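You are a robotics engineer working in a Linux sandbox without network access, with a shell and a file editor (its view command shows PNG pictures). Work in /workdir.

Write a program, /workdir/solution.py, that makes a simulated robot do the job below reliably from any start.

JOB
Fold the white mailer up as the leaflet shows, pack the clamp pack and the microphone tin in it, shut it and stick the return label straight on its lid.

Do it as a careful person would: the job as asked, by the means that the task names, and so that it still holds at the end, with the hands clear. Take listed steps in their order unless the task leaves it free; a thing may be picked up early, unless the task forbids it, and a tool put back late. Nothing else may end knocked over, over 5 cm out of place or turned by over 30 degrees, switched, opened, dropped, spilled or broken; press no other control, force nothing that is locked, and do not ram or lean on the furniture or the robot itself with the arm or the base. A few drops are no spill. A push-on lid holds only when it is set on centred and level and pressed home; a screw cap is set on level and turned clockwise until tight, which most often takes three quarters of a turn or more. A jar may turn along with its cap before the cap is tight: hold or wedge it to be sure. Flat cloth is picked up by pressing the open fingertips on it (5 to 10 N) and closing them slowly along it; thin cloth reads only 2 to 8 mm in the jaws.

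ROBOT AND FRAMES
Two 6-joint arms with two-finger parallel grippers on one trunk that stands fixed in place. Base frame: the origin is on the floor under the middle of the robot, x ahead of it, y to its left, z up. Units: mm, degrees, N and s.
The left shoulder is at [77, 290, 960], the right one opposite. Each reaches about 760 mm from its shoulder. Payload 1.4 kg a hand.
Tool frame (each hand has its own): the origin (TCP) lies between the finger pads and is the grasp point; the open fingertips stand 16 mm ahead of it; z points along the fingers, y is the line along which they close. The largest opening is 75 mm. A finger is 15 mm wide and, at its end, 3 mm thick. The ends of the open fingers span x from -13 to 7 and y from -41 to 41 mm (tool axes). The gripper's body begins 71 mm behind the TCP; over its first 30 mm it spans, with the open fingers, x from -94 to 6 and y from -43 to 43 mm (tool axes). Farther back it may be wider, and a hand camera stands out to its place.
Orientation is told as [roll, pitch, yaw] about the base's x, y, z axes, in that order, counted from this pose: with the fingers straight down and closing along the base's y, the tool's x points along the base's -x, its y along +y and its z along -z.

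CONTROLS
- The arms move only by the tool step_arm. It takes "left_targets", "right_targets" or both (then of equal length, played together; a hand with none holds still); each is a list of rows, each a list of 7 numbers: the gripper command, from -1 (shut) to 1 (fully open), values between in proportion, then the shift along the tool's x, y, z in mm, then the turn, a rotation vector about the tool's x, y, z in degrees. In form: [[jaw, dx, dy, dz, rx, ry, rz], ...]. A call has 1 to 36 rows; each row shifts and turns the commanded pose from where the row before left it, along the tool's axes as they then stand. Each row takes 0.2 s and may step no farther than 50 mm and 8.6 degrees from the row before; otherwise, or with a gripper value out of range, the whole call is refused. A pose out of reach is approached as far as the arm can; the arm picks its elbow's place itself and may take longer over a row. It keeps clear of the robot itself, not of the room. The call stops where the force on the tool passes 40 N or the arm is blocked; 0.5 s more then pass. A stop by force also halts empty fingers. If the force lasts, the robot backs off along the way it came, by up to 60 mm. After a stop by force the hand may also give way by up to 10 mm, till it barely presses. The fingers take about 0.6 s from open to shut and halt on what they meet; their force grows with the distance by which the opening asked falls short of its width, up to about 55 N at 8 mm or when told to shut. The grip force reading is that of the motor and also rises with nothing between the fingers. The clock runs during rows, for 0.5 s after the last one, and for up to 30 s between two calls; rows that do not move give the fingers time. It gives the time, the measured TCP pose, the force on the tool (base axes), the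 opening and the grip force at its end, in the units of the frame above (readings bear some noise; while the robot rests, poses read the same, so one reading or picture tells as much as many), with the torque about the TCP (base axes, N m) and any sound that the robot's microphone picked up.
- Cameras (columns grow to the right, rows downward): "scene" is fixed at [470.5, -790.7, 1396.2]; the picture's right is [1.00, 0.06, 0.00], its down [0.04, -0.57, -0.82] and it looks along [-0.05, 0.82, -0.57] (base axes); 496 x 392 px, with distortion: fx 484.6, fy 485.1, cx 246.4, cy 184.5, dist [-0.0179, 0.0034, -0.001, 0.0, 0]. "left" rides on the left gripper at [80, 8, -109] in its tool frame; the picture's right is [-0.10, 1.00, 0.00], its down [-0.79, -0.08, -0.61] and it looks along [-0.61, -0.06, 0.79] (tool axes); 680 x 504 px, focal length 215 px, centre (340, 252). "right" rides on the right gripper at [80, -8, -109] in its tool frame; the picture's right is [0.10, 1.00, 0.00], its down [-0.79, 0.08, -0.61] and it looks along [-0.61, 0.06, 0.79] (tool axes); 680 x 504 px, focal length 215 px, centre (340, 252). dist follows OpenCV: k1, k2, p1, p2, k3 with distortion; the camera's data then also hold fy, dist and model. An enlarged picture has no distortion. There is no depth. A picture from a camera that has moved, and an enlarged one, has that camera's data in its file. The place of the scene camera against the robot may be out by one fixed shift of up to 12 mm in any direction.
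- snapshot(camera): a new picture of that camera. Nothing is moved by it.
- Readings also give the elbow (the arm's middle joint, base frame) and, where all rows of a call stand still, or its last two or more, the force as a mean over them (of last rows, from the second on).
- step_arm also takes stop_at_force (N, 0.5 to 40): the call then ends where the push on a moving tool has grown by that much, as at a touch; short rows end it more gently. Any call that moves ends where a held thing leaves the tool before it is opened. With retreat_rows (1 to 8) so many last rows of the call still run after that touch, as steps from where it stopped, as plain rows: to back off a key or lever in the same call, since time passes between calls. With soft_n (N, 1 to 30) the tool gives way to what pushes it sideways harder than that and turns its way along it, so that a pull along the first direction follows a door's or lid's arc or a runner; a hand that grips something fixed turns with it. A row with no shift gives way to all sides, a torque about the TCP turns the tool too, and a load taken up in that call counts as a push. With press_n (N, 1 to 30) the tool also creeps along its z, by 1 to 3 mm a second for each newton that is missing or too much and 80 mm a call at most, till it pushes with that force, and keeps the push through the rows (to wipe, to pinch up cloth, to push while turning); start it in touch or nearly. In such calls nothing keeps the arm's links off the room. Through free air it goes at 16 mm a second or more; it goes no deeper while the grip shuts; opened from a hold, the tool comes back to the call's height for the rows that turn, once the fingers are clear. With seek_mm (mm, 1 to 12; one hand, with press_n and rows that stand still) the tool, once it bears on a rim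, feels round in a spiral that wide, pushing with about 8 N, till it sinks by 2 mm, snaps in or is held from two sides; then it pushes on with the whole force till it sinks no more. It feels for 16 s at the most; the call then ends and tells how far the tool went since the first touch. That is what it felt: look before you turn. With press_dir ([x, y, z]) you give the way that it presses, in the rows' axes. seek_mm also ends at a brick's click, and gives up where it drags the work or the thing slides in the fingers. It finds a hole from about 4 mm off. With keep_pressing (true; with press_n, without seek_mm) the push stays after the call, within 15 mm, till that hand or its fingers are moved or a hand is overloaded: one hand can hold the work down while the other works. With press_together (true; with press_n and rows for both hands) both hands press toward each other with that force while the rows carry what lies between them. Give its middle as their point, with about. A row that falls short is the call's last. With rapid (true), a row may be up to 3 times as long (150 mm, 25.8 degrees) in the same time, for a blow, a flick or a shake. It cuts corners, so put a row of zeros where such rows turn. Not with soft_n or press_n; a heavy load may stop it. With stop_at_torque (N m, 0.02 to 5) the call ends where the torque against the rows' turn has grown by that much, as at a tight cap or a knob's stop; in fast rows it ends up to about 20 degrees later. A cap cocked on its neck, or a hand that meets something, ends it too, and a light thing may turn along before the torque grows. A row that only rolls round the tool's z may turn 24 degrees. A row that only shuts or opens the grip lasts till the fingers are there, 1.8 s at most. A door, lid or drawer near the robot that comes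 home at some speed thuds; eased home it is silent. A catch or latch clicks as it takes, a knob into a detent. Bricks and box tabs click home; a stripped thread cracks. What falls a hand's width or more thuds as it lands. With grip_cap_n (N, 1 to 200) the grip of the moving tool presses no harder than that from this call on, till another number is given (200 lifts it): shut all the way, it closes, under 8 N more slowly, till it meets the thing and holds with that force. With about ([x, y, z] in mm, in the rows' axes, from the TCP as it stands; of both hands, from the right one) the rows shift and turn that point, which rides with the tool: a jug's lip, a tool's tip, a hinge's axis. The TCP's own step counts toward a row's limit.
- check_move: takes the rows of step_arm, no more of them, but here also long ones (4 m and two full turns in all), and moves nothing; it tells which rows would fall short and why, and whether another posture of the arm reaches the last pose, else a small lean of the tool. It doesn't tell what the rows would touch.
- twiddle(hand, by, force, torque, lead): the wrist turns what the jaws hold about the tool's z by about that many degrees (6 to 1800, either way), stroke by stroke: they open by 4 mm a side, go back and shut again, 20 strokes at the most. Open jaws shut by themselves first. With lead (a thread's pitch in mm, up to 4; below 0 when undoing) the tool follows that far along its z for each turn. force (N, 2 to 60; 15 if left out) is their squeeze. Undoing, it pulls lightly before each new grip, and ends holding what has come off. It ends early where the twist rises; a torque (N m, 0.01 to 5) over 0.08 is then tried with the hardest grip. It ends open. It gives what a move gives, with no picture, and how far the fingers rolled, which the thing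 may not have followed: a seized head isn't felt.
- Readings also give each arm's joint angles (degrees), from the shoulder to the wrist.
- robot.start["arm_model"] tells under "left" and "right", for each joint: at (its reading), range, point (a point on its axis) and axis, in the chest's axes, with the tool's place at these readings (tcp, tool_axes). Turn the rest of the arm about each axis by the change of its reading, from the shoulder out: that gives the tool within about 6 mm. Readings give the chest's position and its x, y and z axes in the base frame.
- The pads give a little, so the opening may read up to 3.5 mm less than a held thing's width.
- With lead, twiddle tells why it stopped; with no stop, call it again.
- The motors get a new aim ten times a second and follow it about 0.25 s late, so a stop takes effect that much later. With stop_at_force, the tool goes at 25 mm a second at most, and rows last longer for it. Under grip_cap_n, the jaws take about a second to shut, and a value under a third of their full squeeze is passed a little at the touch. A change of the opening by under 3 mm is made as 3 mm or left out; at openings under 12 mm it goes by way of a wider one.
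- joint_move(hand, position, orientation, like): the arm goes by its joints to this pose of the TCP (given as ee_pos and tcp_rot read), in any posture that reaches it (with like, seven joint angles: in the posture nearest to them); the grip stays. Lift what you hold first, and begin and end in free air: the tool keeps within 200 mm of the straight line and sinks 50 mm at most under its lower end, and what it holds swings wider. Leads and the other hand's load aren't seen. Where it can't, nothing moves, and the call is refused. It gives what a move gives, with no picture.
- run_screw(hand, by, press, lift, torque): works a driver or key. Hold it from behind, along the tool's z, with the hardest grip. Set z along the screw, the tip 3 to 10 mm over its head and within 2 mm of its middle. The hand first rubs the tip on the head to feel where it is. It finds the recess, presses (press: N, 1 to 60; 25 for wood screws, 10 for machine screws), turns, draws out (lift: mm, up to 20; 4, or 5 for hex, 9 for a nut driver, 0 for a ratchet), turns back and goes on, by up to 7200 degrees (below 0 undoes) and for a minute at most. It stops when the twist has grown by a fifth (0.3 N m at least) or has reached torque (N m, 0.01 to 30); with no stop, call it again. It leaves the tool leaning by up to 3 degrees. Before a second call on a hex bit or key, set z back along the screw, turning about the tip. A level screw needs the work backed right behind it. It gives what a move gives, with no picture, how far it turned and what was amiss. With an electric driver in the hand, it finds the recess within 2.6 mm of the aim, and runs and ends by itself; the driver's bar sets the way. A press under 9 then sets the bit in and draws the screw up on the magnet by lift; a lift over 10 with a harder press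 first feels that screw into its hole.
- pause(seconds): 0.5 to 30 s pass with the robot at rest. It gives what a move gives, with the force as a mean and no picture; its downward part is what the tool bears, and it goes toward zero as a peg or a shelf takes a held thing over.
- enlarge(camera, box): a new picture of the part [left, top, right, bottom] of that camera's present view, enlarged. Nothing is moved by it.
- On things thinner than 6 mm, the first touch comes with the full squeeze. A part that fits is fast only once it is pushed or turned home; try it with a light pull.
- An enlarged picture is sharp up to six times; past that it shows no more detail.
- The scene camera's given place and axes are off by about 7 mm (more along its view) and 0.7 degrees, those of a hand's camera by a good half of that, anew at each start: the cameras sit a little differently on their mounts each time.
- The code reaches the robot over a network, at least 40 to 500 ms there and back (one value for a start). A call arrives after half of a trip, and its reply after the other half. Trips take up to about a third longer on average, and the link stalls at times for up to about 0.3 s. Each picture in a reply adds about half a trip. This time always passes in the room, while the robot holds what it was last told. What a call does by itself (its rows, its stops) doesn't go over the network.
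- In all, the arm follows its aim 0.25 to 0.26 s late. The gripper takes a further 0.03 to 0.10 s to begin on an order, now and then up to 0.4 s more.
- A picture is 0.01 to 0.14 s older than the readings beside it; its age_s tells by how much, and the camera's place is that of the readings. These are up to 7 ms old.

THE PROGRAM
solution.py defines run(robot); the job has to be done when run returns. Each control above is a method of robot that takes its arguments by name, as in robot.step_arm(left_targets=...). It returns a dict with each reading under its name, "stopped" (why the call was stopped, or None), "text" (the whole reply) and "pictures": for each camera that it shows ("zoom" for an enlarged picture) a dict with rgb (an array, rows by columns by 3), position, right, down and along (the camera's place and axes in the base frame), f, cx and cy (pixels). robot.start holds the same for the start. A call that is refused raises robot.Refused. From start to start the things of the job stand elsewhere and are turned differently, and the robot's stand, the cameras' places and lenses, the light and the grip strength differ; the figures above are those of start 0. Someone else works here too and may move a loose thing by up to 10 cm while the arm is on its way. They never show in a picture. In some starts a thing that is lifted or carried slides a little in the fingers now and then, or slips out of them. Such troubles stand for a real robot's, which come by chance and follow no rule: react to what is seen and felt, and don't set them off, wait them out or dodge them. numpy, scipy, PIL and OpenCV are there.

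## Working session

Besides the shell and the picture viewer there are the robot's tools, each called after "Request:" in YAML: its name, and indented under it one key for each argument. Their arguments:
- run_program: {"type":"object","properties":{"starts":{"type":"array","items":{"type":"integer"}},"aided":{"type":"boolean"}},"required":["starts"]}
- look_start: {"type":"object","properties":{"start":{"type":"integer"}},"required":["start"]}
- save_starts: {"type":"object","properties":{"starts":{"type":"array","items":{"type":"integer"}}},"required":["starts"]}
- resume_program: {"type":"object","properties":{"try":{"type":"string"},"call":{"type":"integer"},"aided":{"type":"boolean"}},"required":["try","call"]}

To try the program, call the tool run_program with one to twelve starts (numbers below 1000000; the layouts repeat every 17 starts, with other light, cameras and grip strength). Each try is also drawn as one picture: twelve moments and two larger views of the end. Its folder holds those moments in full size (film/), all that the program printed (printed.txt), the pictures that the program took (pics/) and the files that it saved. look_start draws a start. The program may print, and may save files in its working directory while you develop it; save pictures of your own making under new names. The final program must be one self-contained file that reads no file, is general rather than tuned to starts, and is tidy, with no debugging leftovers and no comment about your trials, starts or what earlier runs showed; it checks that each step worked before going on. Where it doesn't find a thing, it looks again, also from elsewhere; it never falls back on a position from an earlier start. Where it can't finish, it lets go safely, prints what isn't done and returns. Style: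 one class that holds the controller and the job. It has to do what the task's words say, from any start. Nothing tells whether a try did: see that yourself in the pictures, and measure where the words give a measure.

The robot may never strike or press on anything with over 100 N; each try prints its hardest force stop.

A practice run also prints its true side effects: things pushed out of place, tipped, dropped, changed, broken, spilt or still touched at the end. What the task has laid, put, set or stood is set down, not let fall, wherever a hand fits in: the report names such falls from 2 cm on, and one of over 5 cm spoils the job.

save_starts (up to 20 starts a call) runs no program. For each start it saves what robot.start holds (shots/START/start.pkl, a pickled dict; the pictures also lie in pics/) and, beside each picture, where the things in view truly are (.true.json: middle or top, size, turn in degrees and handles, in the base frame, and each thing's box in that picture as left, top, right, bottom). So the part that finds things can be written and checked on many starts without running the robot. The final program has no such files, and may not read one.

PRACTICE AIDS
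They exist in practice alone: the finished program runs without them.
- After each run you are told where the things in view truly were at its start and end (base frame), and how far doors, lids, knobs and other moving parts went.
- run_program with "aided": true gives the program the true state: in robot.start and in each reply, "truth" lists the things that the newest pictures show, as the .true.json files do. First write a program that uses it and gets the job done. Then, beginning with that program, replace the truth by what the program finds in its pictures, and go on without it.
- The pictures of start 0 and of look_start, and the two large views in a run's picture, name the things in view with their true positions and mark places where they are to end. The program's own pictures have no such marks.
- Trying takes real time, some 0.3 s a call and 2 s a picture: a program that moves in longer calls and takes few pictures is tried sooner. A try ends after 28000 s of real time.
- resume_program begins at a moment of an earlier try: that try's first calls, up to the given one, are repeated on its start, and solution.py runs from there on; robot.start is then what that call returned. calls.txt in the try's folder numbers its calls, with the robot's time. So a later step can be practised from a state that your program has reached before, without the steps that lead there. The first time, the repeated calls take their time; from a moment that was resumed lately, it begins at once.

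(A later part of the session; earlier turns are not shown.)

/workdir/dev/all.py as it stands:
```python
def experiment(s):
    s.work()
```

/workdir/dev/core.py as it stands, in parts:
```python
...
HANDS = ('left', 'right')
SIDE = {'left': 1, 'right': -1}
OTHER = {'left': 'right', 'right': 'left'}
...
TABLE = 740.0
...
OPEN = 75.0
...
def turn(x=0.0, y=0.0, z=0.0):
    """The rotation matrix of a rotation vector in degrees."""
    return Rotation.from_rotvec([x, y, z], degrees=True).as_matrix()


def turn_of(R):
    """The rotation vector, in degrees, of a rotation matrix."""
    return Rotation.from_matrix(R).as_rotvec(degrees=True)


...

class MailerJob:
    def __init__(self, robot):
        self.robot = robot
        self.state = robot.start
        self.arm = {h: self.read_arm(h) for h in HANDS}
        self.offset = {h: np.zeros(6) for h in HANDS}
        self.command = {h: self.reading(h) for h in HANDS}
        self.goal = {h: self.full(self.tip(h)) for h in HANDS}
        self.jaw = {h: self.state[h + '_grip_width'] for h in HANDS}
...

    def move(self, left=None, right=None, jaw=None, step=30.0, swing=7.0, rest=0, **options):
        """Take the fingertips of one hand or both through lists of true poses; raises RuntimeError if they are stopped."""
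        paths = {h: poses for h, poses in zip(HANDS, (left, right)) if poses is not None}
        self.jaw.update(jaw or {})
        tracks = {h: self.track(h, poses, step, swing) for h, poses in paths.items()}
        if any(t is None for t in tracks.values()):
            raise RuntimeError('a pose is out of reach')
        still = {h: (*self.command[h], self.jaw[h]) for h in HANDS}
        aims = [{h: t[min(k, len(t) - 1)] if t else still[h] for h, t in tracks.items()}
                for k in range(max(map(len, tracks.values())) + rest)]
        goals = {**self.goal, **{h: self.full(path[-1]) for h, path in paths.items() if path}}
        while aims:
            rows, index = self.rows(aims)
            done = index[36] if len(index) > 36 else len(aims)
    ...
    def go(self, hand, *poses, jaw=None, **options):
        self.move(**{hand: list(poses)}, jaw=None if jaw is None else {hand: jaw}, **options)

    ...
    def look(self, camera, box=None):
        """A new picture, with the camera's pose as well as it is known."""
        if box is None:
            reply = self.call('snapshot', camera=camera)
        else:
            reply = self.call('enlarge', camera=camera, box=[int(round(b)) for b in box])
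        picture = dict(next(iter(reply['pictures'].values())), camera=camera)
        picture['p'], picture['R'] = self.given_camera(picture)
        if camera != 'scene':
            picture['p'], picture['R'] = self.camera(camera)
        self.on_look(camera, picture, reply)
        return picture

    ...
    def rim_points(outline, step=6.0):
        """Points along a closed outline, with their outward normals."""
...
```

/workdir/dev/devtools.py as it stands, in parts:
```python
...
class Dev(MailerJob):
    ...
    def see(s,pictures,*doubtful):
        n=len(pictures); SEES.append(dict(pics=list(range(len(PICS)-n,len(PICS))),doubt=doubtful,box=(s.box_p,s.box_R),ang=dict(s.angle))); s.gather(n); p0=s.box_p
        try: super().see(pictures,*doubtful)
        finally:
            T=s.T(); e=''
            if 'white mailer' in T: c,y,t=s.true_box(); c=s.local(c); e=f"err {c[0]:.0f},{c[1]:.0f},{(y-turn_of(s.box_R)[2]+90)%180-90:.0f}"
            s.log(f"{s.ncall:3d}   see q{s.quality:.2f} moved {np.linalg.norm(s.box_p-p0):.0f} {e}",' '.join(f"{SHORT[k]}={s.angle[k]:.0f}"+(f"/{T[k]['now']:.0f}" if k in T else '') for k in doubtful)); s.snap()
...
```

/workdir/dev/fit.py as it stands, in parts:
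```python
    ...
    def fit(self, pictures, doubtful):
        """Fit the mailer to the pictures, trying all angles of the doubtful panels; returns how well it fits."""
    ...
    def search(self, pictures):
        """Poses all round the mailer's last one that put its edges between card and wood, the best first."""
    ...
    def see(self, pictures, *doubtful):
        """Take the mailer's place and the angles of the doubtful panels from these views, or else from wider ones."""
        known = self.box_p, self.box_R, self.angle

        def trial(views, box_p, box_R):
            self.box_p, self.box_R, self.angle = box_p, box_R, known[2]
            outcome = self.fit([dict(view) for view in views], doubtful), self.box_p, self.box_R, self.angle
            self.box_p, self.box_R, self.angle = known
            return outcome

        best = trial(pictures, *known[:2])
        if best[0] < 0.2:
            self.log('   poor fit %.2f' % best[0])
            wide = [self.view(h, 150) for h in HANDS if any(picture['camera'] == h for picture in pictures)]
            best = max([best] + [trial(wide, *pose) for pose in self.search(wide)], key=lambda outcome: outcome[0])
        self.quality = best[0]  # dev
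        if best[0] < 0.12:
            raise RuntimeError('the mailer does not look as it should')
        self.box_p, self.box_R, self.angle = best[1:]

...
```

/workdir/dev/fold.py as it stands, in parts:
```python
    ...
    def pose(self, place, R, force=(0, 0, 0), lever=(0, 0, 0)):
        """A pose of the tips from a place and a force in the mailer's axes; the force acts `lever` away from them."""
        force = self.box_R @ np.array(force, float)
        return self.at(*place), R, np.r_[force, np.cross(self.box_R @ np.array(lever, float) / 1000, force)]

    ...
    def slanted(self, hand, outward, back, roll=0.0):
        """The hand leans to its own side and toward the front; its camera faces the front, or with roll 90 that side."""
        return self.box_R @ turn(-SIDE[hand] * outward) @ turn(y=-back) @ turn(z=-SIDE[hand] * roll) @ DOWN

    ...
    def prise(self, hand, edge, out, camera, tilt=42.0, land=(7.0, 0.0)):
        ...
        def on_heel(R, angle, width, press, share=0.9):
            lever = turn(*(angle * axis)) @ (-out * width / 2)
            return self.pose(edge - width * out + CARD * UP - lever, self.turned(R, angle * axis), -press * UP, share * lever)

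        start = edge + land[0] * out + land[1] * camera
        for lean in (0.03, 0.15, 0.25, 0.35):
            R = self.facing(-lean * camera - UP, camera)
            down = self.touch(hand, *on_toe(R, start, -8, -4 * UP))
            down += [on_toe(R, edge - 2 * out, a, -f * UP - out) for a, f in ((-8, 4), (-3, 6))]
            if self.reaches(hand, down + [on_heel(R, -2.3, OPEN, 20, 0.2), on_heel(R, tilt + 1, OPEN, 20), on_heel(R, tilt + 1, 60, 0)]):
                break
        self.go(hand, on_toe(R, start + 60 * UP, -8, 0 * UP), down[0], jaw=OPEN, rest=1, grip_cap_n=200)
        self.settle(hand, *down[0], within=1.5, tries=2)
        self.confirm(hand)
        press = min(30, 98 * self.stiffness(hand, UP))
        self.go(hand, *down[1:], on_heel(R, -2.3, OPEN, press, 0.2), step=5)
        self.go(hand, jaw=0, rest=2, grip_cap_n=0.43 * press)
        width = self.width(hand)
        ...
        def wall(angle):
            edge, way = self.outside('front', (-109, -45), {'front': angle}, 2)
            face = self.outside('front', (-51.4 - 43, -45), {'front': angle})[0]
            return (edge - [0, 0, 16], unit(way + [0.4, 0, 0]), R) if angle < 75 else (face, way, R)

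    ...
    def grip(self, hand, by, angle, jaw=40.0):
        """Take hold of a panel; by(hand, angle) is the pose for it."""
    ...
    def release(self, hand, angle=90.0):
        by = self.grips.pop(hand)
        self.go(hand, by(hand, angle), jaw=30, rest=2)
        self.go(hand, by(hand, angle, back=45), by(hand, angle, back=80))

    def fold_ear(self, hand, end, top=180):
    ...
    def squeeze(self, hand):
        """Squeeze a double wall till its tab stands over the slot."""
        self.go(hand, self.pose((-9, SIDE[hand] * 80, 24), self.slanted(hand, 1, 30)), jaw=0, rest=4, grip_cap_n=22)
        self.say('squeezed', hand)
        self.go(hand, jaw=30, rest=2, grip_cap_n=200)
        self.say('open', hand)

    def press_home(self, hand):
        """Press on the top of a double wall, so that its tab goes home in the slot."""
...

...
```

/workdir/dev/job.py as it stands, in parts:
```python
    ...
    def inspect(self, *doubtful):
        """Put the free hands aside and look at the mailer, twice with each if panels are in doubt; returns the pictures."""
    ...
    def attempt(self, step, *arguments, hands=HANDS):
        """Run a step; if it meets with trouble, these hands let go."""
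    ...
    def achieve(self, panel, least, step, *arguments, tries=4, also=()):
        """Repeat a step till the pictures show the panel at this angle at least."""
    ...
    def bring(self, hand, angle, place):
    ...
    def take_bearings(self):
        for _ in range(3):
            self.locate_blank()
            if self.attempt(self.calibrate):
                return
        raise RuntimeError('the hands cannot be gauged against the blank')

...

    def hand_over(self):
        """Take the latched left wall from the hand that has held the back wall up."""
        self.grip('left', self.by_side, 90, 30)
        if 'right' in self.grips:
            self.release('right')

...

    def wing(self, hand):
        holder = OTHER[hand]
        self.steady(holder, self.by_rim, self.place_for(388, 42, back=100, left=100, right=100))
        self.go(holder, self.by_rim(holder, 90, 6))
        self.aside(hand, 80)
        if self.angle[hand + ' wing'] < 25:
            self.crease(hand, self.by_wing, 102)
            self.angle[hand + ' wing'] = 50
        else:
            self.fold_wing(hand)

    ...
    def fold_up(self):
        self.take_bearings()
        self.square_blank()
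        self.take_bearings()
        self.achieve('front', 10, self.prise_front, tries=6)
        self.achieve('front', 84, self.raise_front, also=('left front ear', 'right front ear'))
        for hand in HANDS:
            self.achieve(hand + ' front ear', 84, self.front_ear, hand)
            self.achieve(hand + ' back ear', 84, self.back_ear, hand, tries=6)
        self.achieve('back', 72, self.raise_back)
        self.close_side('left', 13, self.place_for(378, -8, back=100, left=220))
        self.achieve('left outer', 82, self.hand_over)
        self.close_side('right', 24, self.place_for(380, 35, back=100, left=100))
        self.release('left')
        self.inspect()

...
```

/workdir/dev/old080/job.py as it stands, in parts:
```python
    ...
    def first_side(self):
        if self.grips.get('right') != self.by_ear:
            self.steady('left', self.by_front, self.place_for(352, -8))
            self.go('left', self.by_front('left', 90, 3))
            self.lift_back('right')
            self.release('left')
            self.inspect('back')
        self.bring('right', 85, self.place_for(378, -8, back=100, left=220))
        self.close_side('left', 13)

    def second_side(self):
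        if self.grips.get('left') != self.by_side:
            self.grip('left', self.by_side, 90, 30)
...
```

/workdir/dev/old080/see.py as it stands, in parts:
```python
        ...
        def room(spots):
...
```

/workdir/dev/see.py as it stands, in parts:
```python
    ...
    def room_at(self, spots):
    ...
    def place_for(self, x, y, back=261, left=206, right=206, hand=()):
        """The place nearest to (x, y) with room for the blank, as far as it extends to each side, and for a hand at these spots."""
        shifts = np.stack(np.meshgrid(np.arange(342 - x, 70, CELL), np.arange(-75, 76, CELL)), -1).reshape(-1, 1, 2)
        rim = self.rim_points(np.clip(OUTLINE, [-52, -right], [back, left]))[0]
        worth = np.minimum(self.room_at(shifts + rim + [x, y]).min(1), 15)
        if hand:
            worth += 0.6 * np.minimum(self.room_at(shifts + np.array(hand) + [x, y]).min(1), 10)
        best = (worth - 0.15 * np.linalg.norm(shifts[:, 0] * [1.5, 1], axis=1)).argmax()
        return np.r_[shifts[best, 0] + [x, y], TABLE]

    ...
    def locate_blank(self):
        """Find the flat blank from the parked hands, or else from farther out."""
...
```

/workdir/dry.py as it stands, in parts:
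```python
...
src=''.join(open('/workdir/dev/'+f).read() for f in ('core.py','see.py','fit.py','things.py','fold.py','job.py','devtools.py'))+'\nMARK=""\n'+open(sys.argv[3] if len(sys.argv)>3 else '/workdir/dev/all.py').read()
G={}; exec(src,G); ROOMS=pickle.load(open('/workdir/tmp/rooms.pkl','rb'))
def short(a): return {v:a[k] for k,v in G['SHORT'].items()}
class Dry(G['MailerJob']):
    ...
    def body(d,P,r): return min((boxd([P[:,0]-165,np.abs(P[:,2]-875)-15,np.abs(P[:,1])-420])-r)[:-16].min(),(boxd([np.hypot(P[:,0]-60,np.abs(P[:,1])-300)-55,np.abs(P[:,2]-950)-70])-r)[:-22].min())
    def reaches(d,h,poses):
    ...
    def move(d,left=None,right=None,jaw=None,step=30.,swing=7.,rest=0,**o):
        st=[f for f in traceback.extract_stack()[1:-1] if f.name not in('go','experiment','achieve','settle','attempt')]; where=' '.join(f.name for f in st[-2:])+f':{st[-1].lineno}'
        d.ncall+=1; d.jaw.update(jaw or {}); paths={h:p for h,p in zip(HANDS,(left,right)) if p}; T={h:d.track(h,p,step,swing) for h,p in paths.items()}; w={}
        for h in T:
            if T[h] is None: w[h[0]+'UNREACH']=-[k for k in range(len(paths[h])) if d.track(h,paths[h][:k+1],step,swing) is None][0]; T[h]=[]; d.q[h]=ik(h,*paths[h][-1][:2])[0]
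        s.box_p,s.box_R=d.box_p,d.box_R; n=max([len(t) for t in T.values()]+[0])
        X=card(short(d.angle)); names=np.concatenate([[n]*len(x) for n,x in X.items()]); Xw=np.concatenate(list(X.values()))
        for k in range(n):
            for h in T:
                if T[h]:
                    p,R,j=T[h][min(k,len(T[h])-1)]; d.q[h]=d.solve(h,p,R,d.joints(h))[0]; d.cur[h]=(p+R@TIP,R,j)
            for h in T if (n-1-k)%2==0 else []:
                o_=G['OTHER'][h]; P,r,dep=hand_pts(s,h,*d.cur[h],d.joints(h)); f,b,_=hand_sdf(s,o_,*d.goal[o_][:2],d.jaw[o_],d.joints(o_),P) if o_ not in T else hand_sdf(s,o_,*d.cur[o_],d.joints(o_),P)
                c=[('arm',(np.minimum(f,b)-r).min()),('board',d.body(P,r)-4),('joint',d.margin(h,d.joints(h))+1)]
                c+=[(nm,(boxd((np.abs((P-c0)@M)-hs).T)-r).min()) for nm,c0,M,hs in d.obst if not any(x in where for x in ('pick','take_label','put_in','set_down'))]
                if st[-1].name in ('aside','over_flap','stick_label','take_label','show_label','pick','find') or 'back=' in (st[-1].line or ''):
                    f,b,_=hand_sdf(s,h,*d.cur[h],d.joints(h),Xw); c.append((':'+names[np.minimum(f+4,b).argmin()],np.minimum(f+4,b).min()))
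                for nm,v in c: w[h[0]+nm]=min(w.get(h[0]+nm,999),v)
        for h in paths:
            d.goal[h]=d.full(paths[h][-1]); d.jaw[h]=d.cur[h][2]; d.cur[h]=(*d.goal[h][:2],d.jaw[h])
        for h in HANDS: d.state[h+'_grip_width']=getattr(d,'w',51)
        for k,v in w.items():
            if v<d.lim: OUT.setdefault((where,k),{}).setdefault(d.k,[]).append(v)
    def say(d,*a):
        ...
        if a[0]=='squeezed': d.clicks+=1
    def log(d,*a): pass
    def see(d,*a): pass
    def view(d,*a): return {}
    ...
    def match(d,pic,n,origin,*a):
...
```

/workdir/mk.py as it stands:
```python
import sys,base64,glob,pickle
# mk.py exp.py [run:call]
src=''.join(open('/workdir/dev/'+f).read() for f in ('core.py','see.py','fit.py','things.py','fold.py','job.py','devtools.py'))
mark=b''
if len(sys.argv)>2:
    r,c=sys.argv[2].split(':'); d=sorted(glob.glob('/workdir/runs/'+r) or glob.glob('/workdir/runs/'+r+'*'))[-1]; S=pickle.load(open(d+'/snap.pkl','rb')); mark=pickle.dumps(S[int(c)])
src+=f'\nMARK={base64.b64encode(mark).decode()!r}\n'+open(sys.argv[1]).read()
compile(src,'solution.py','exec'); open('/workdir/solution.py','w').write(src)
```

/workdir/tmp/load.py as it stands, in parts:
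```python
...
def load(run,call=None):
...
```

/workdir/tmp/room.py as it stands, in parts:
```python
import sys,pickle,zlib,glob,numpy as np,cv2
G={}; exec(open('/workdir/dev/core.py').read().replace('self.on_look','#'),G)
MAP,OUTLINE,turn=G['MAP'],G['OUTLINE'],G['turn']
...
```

View /workdir/tmp/a.jpg

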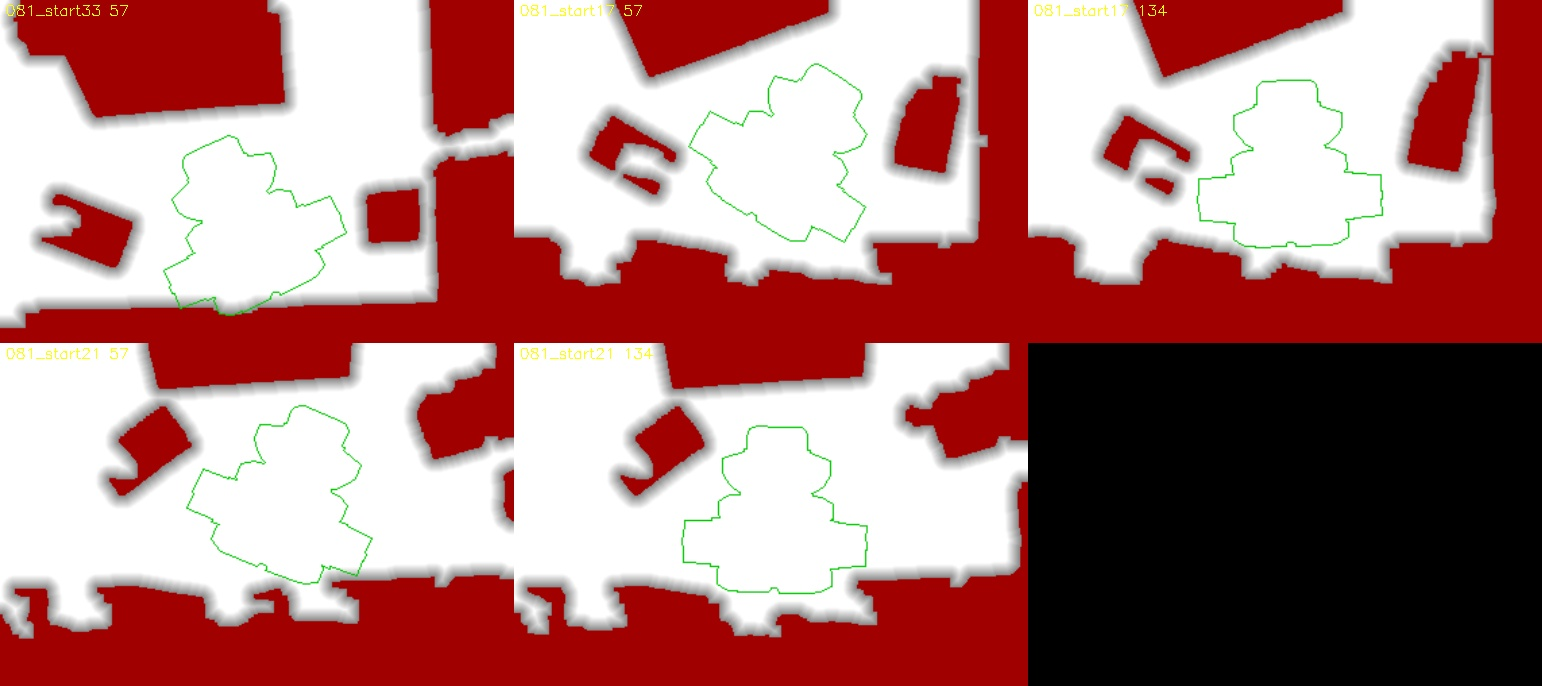

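```bash
cd /workdir; python3 show.py 081_start33 151-162 lr 3; python3 - <<'E'
import pickle,numpy as np
G={}; exec(open('/workdir/dev/core.py').read().replace('self.on_look','#')+open('/workdir/dev/see.py').read(),G)
J=G['MailerJob']; s=J.__new__(J); OUT=G['OUTLINE']
R=pickle.load(open('/workdir/tmp/rooms.pkl','rb'))
rim=s.rim_points(np.clip(OUT,[-52,-206],[261,206]))[0]
for k in range(17):
    s.room=R[k][0]
    t=s.place_for(378,-8)
    print(k,t[:2],'room %.0f'%s.room_at(rim+t[:2]).min(),' by x:',[(x,int(max(s.room_at(rim+[x,y]).min() for y in range(-40,41,4)))) for x in (310,325,340,355,370,385)])
E
```

```text
/workdir/runs/081_start33 5
0 [378.  -8.] room 36  by x: [(310, -36), (325, -21), (340, -6), (355, 12), (370, 27), (385, 42)]
1 [375.  -8.] room 15  by x: [(310, 42), (325, 42), (340, 42), (355, 34), (370, 21), (385, 12)]
2 [375.  -2.] room 15  by x: [(310, 12), (325, 27), (340, 42), (355, 57), (370, 47), (385, 39)]
3 [378.  -8.] room 33  by x: [(310, -33), (325, -18), (340, -6), (355, 12), (370, 24), (385, 39)]
4 [378.  -8.] room 33  by x: [(310, -27), (325, -17), (340, -3), (355, 15), (370, 27), (385, 39)]
5 [378.  -8.] room 33  by x: [(310, -33), (325, -18), (340, -3), (355, 12), (370, 27), (385, 39)]
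6 [378. -17.] room 15  by x: [(310, 9), (325, 24), (340, 39), (355, 42), (370, 39), (385, 39)]
7 [378.  -8.] room 51  by x: [(310, 15), (325, 30), (340, 45), (355, 60), (370, 60), (385, 45)]
8 [372. -17.] room 15  by x: [(310, 60), (325, 66), (340, 55), (355, 44), (370, 31), (385, 17)]
9 [378.  -8.] room 39  by x: [(310, 15), (325, 29), (340, 43), (355, 57), (370, 57), (385, 49)]
10 [342. -20.] room 15  by x: [(310, 39), (325, 24), (340, 16), (355, 8), (370, 6), (385, 3)]
11 [363.  -8.] room 15  by x: [(310, 48), (325, 51), (340, 40), (355, 27), (370, 12), (385, -3)]
12 [372. -32.] room 15  by x: [(310, 12), (325, 23), (340, 21), (355, 18), (370, 18), (385, 9)]
13 [357.  -2.] room 15  by x: [(310, 60), (325, 45), (340, 31), (355, 18), (370, 3), (385, -13)]
14 [378.  -8.] room 33  by x: [(310, -39), (325, -24), (340, -9), (355, 9), (370, 24), (385, 39)]
15 [372. -14.] room 15  by x: [(310, 60), (325, 60), (340, 55), (355, 42), (370, 30), (385, 19)]
16 [342.  -8.] room -9  by x: [(310, 26), (325, 12), (340, -6), (355, -21), (370, -36), (385, -51)]
```

View /workdir/tmp/a.jpg

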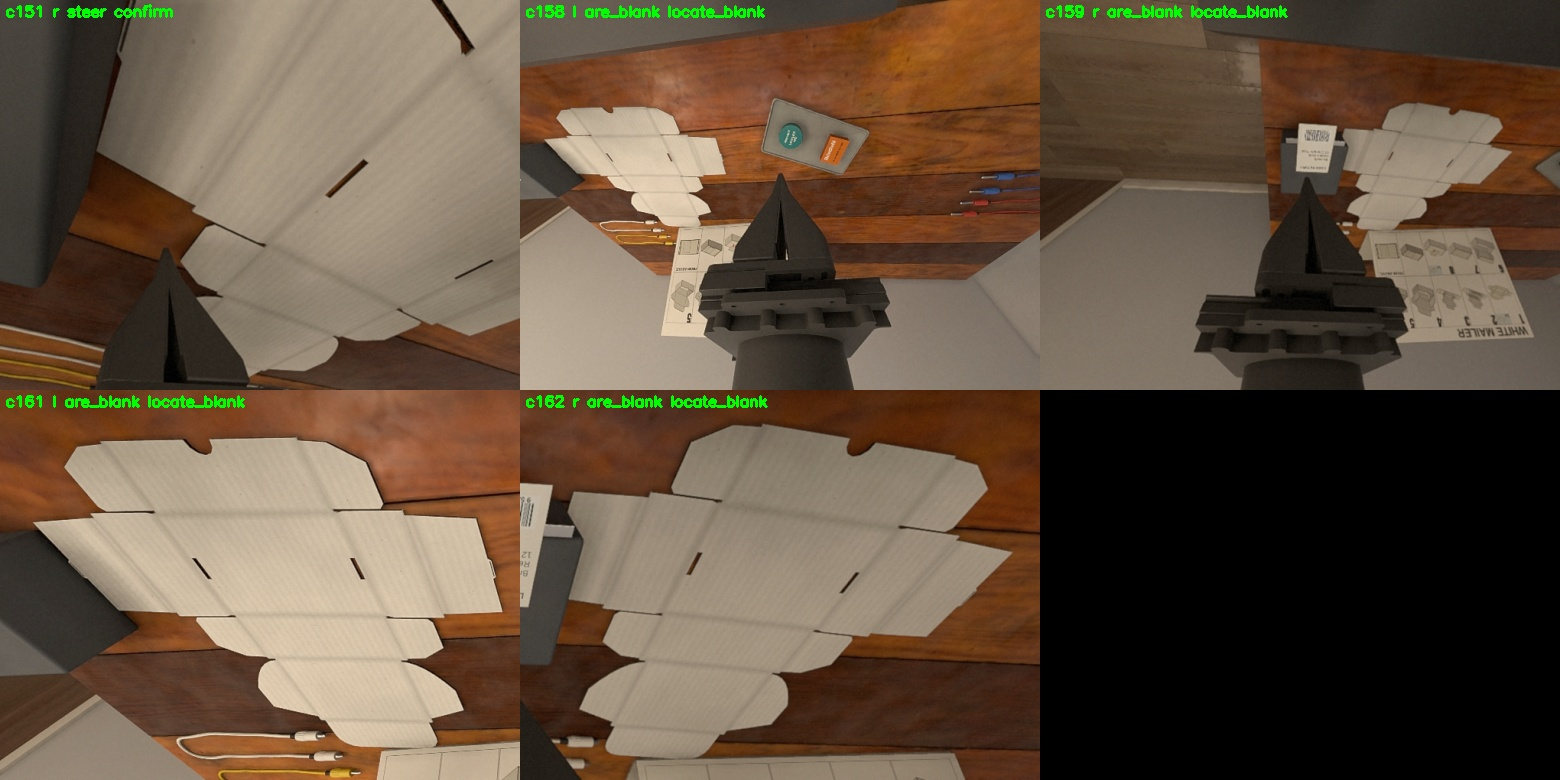

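```bash
cd /workdir; sed -i 's/np.arange(342 - x, 70, CELL)/np.arange(306 - x, 70, CELL)/' dev/see.py; time python3 dry.py 16,10,13,0 8 2>&1 | cut -c1-200; sed -n 1,125p dev/plan.py | grep -n "def " 
```

```text
13 grip 56
prise_front prise:897 rboard 16:2
prise_front prise:901 rboard 16:8
fold_up raise_front:923 rboard 16:-9
fold_up raise_front:924 rboard 16:-7
front_ear fold_ear:1010 lboard 16:-6
fold_ear sweep:824 lboard 16:4
back_ear crease_ear:1023 rfeeder 16:3
front_ear fold_ear:1010 rboard 16:-6
fold_ear sweep:824 rboard 16:4
back_ear crease_ear:1024 rfeeder 16:6 10:3
back_ear crease_ear:1025 rfeeder 16:2 10:-4
crease_flap over_flap:1545 l:Lo 16:2 10:2 13:2 0:2
shut over_flap:1545 l:Lo 16:2 10:2 13:2 0:2
label stick_label:1345 l:lid 16:-0 10:-0 13:-0 0:-0
steer steer:865 lboard 10:5
steer steer:869 lboard 10:0
back_ear fold_ear:1010 rfeeder 10:5
close_side roll_side:1086 lboard 10:2
close_side roll_side:1091 lboard 10:1
close_side roll_side:1093 lboard 10:1
close_side roll_side:1095 lboard 10:1
stick_label take_label:1297 rjoint 10:3 13:5
stick_label take_label:1301 rjoint 10:3 13:6
stick_label take_label:1305 rjoint 10:4 13:7
raise_front hold:841 ltray 13:-2
raise_front lift:845 ltray 13:7
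lift_back grip:969 rjoint 13:3 0:4
label stick_label:1333 rjoint 13:4
label stick_label:1337 rarm 13:7
label stick_label:1343 larm 13:6
label stick_label:1345 larm 13:7
label stick_label:1347 r:lid 13:7
6:def sd(a): return np.sin(np.radians(a))
7:def cd(a): return np.cos(np.radians(a))
8:def mirror(poly): return poly+[(u,-v) for u,v in poly[::-1]]
22:def frames(ang):
29:def on(ang,n,u,v,z=1.5):
36:def seg(X,a,b):
38:def boxd(q): q=np.array(q); return np.linalg.norm(np.maximum(q,0),axis=0)+np.minimum(q.max(0),0)
39:def finger_sdf(X,jaw):
42:def caps(s,h,p,R,q):
49:def hand_sdf(s,h,p,R,jaw,q,Xw,skip=0):
54:def hand_pts(s,h,p,R,jaw,q):
63:def ik(h,p,R,q=None):
72:def card(ang,pose=None):
76:def check(h,pl,R,jaw,ang,touch=(),other=None,q=None,near=14,pose=None,X=None):
89:def fmt(o): return ' '.join(f'{k}={v:.0f}' if k!='who' else f'({v})' for k,v in o.items() if k not in('q','miss'))
90:def ori(az,lean,roll):
93:def draw(items,ang,views=((180,30),(90,0),(180,0),(180,89)),size=380,half=220,centre=(0,0,70),pose=None):
114:def opt(fun,lo,hi,n=150,it=250,seed=0):
123:def score(c): return min(c['joint']*1.5,c['card'],c['table']+8,c['board']-10,c.get('arm',99)-15)
124:def union(states):
real	0m27.016s
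user	0m26.416s
sys	0m0.229s
```

```bash
cd /workdir; python3 - <<'E'
import re
def sub(f,a,b):
    s=open(f).read(); assert s.count(a)==1,(f,a,s.count(a)); open(f,'w').write(s.replace(a,b))
sub('dev/core.py','''    def move(self, left=None''','''    def off_body(self, hand, poses):
        """These poses, with the hand leaning away from the robot by as much as keeps it off the robot's body."""
        if any(min(p[0], p[0] - 130 * R[0, 2]) < 265 and p[2] < TABLE + 200 for p, R, *_ in poses):
            for lean in range(0, 19, 3):
                leaning = [(p, turn(y=lean) @ R, *more) for p, R, *more in poses]
                if self.reaches(hand, leaning):
                    if lean: self.log('   dodge', hand, lean)  # dev
                    return leaning
        return poses

    def move(self, left=None''')
sub('dev/core.py','''        paths = {h: poses for h, poses in zip(HANDS, (left, right)) if poses is not None}
        self.jaw.update(jaw or {})
''','''        self.jaw.update(jaw or {})
        paths = {h: self.off_body(h, poses) for h, poses in zip(HANDS, (left, right)) if poses is not None}
''')
sub('dev/see.py',"(worth - 0.15 * np.linalg.norm(shifts[:, 0] * [1.5, 1], axis=1)).argmax()","(worth - 0.15 * np.linalg.norm(shifts[:, 0] * [1.5, 1], axis=1)).argmax()")
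sub('dev/see.py','''        worth = np.minimum(self.room_at(shifts + rim + [x, y]).min(1), 15)
''','''        room = self.room_at(shifts + rim + [x, y])
        worth = np.minimum(room.min(1), 15) + np.minimum(room - 4, 0).sum(1) - np.maximum(342 - x - shifts[:, 0, 0], 0)
''')
sub('dev/fit.py',"best = max([best] + [trial(wide, *pose) for pose in self.search(wide)], key=lambda outcome: outcome[0])",
"""other = max((trial(wide, *pose) for pose in self.search(wide)), key=lambda outcome: outcome[0])
            best = other if other[0] > best[0] + 0.05 else best""")
sub('dev/fit.py',"if best[0] < 0.12:","if best[0] < 0.06:")
sub('dev/fold.py',"if self.reaches(hand, down + [on_heel(R, -2.3, OPEN, 20, 0.2), on_heel(R, tilt + 1, OPEN, 20), on_heel(R, tilt + 1, 60, 0)]):",
"if self.reaches(hand, down + [on_heel(R, -2.3, OPEN, 20, 0.2), on_heel(R, tilt + 1, OPEN, 20), on_heel(R, tilt + 3, OPEN, 0)]):")
s=open('dev/job.py').read()
a=s.index('    def hand_over(self):'); b=s.index('    def wing(self, hand):')
s=s[:a]+'''    def hold_for_side(self, hand):
        """Hold the mailer where this hand can roll its wall: for the left one by a back ear, then by the latched left wall."""
        if hand == 'left':
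            if self.grips.get('right') != self.by_ear:
                self.achieve('back', 72, self.raise_back)
            self.bring('right', 85, self.place_for(390, -8, back=100, left=220))
            return
        if self.grips.get('left') != self.by_side:
            self.grip('left', self.by_side, 90, 30)
        if 'right' in self.grips:
            self.release('right')
            self.inspect()
        self.bring('left', 90, self.place_for(384, 35, back=100, left=100))

    def close_side(self, hand, tilt):
        """Roll a side wall over its ears and work it till its tab clicks into the slot."""
        holder, clicks = OTHER[hand], self.clicks
        outer, top, inner = panels = [hand + ' ' + panel for panel in ('outer', 'top', 'inner')]
        for _ in range(6):
            if sum(self.angle[panel] for panel in panels) < 225:
                ready = self.attempt(self.hold_for_side, hand) and self.attempt(self.roll_side, hand, tilt, hands=[hand])
            else:
                ready = holder in self.grips or self.attempt(self.steady, holder, self.by_front, self.place_for(384, 0, 100, 100))
                ready = ready and self.attempt(self.over_side, hand, hands=[hand])
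            if ready:
                self.attempt(self.latch, hand, clicks, hands=[hand])
            if self.clicks > clicks:
                self.angle.update({'front': 89, 'back': 89, hand + ' front ear': 89, hand + ' back ear': 89, outer: 90, top: 82, inner: 98})
                self.inspect(outer)
            else:
                self.inspect(*['back'] * (hand == 'left'), *panels)
            self.say('> ' + outer)
            if self.clicks > clicks and self.angle[outer] > 82:
                return
        raise RuntimeError('the %s wall is not latched' % hand)

    def over_side(self, hand):
        self.go(hand, self.pose((-12, SIDE[hand] * 80, 100), self.slanted(hand, 0, 30)), jaw=44)

    def latch(self, hand, clicks):
        self.squeeze(hand)
        self.go(hand, self.pose((0, SIDE[hand] * 80, 100), self.slanted(hand, 0, 30)))
        if self.clicks == clicks:
            self.press_home(hand)

'''+s[b:]
open('dev/job.py','w').write(s)
sub('dev/job.py','''        self.achieve('back', 72, self.raise_back)
        self.close_side('left', 13, self.place_for(378, -8, back=100, left=220))
        self.achieve('left outer', 82, self.hand_over)
        self.close_side('right', 24, self.place_for(380, 35, back=100, left=100))
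        self.release('left')
''','''        self.close_side('left', 13)
        self.close_side('right', 24)
        self.attempt(self.release, 'left')
''')
sub('dev/job.py','''            self.locate_blank()
        raise RuntimeError('the blank cannot be brought to the working place')''','''            self.locate_blank()
        if np.linalg.norm(target - self.box_p) > 28 or abs(turn_of(self.box_R)[2]) > 10:
            raise RuntimeError('the blank cannot be brought to the working place')''')
sub('dry.py',"paths={h:p for h,p in zip(HANDS,(left,right)) if p}","paths={h:d.off_body(h,p) for h,p in zip(HANDS,(left,right)) if p}")
sub('dry.py',"    def log(d,*a): pass","    def log(d,*a):\n        if 'dodge' in a[0] or 'target' in a[0]: print(d.k,traceback.extract_stack()[-6].name,*a)")
E
python3 dry.py 16,10,0 4 2>&1 | cut -c1-200
```

```text
16 <module> target [330. -11. 740.] from [272.   2. 740.] 23.0
16 <module> target [330. -11. 740.] from [330. -11. 740.] 0.0
16 attempt    dodge right 6
16 front_ear    dodge left 3
16 front_ear    dodge right 3
10 <module> target [342. -20. 740.] from [249.  96. 740.] -14.999999999999998
10 attempt    dodge left 3
10 <module> target [342. -20. 740.] from [342. -20. 740.] 0.0
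0 <module> target [378.  -8. 740.] from [432.  -7. 740.] -31.0
0 <module> target [378.  -8. 740.] from [378.  -8. 740.] 0.0
back_ear crease_ear:1037 rfeeder 16:2 10:-4
crease_flap over_flap:1566 l:Lo 16:2 10:2 0:2
shut over_flap:1566 l:Lo 16:2 10:2 0:2
label stick_label:1357 l:lid 16:2 10:2 0:2
label stick_label:1357 l:B 16:-1 10:-1 0:-1
back_ear crease_ear:1036 rfeeder 10:3
stick_label take_label:1309 rjoint 10:3
stick_label take_label:1313 rjoint 10:3
stick_label take_label:1317 rjoint 10:4
```

```bash
cd /workdir; python3 - <<'E'
def sub(f,a,b):
    s=open(f).read(); assert s.count(a)==1,(f,a,s.count(a)); open(f,'w').write(s.replace(a,b))
sub('dev/fold.py','''        by = self.grips.pop(hand)
        self.go(hand, by(hand, angle), jaw=30, rest=2)
        self.go(hand, by(hand, angle, back=45), by(hand, angle, back=80))
''','''        by = self.grips.pop(hand, None)
        if by:
            self.go(hand, by(hand, angle), jaw=30, rest=2)
            self.go(hand, by(hand, angle, back=45), by(hand, angle, back=80))
''')
E
cat > sumr.py <<'E'
import sys,glob,re
# sumr.py RUN : one compact report per start
for d in sorted(glob.glob('/workdir/runs/'+sys.argv[1]+'*'),key=lambda d:int(d.split('start')[-1])):
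    try: L=open(d+'/lines.txt').read().split('\n')
    except Exception as e: print(d,'no log'); continue
    k=int(d.split('start')[-1]); out=[]; seq=[]; q=[]
    for l in L:
        m=re.match(r'\s*(\d+) > ([a-z ]+)@',l)
        if m: seq.append(''.join(w[0] for w in m.group(2).split()).upper() if ' ' in m.group(2).strip() else m.group(2).strip()); continue
        m=re.search(r'(\d+)   see q([\d.]+) moved (\d+) err (-?\d+),(-?\d+),(-?\d+)(.*)',l)
        if m:
            q.append(float(m.group(2))); bad=[x for x in re.findall(r'(\w+)=(-?\d+)/(-?\d+)',m.group(7)) if abs(int(x[1])-int(x[2]))>8]
            if max(abs(int(m.group(4))),abs(int(m.group(5))))>5 or abs(int(m.group(6)))>3 or bad: out.append(l.strip()[:110])
        elif re.search('trouble|STOP|ERR|thud|crack',l): out.append(re.sub(r' [LR]\(.*','',l.strip()).replace('out of reach, approached as far as the arm can','short').replace('; the commanded pose is now the measured one','')[:170])
        elif re.search('on lid|packed|held|dodge',l) and '!' not in l: out.append(l.strip()[:90])
    print(f'== {k} (layout {k%17})',' '.join(seq),'| minq %.2f'%min(q or [0]),'| last call',([re.match(r'\s*(\d+) ',l).group(1) for l in L if re.match(r'\s*(\d+) ',l)] or ['?'])[-1])
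    for o in out: print('   ',o)
E
cat > lg.py <<'E'
import sys,glob,re
# lg.py RUN a b [width]: log lines between calls
d=sorted(glob.glob('/workdir/runs/'+sys.argv[1]) or glob.glob('/workdir/runs/'+sys.argv[1]+'*'))[-1]; a,b=int(sys.argv[2]),int(sys.argv[3]); c=0; w=int(sys.argv[4]) if len(sys.argv)>4 else 220
prev={}
for l in open(d+'/lines.txt'):
    m=re.match(r'[\s!]*(\d+) ',l); c=int(m.group(1)) if m else c
    if a<=c<=b:
        if '  see' not in l:
            def f(m):
                k,v=m.group(1),int(m.group(2)); same=abs(prev.get(k,0)-v)<=2; prev[k]=v if not same else prev.get(k,v)
                return '' if same else m.group(0)
            l=re.sub(r' (\w+)=(-?\d+)(?![\d/])',f,l)
        print(l.rstrip().replace('out of reach, approached as far as the arm can','short').replace('; the commanded pose is now the measured one','')[:w])
E
python3 mk.py dev/all.py; python3 sumr.py 081
```

```text
== 17 (layout 0) front front LFE LBE LBE RFE RBE RBE back LO LO | minq 0.20 | last call 333
    321 trouble in hand_over: left hand short: row 8 (row 8: the arm would meet the robot's body; short by 14.0 mm and 0.0 degrees)
    ERR 'left' ['work:1593', 'fold_up:1577', 'close_side:1506', 'bring:1441', 'carry:987']
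== 21 (layout 4) front front LFE LBE LBE RFE RBE RBE back LO LO | minq 0.16 | last call 334
    142 trouble in prise_front: a pose is out of reach
    322 trouble in hand_over: left hand short: row 8 (row 8: the arm would meet the robot's body; short by 10.0 mm and 0.0 degrees)
    ERR 'left' ['work:1593', 'fold_up:1577', 'close_side:1506', 'bring:1441', 'carry:987']
== 33 (layout 16)  | minq 0.43 | last call 162
    69 trouble in steer: right hand short: row 1 (row 1: the arm would meet the robot's body; short by 11.0 mm and 2.0 degrees)
    110 trouble in steer: stopped in row 7 (left hand): the arm was blocked (hand on something outside)
    162 STOPPED the blank cannot be brought to the working place RFe=1 Ro=1 |box 2,1,1 y0 t0
```

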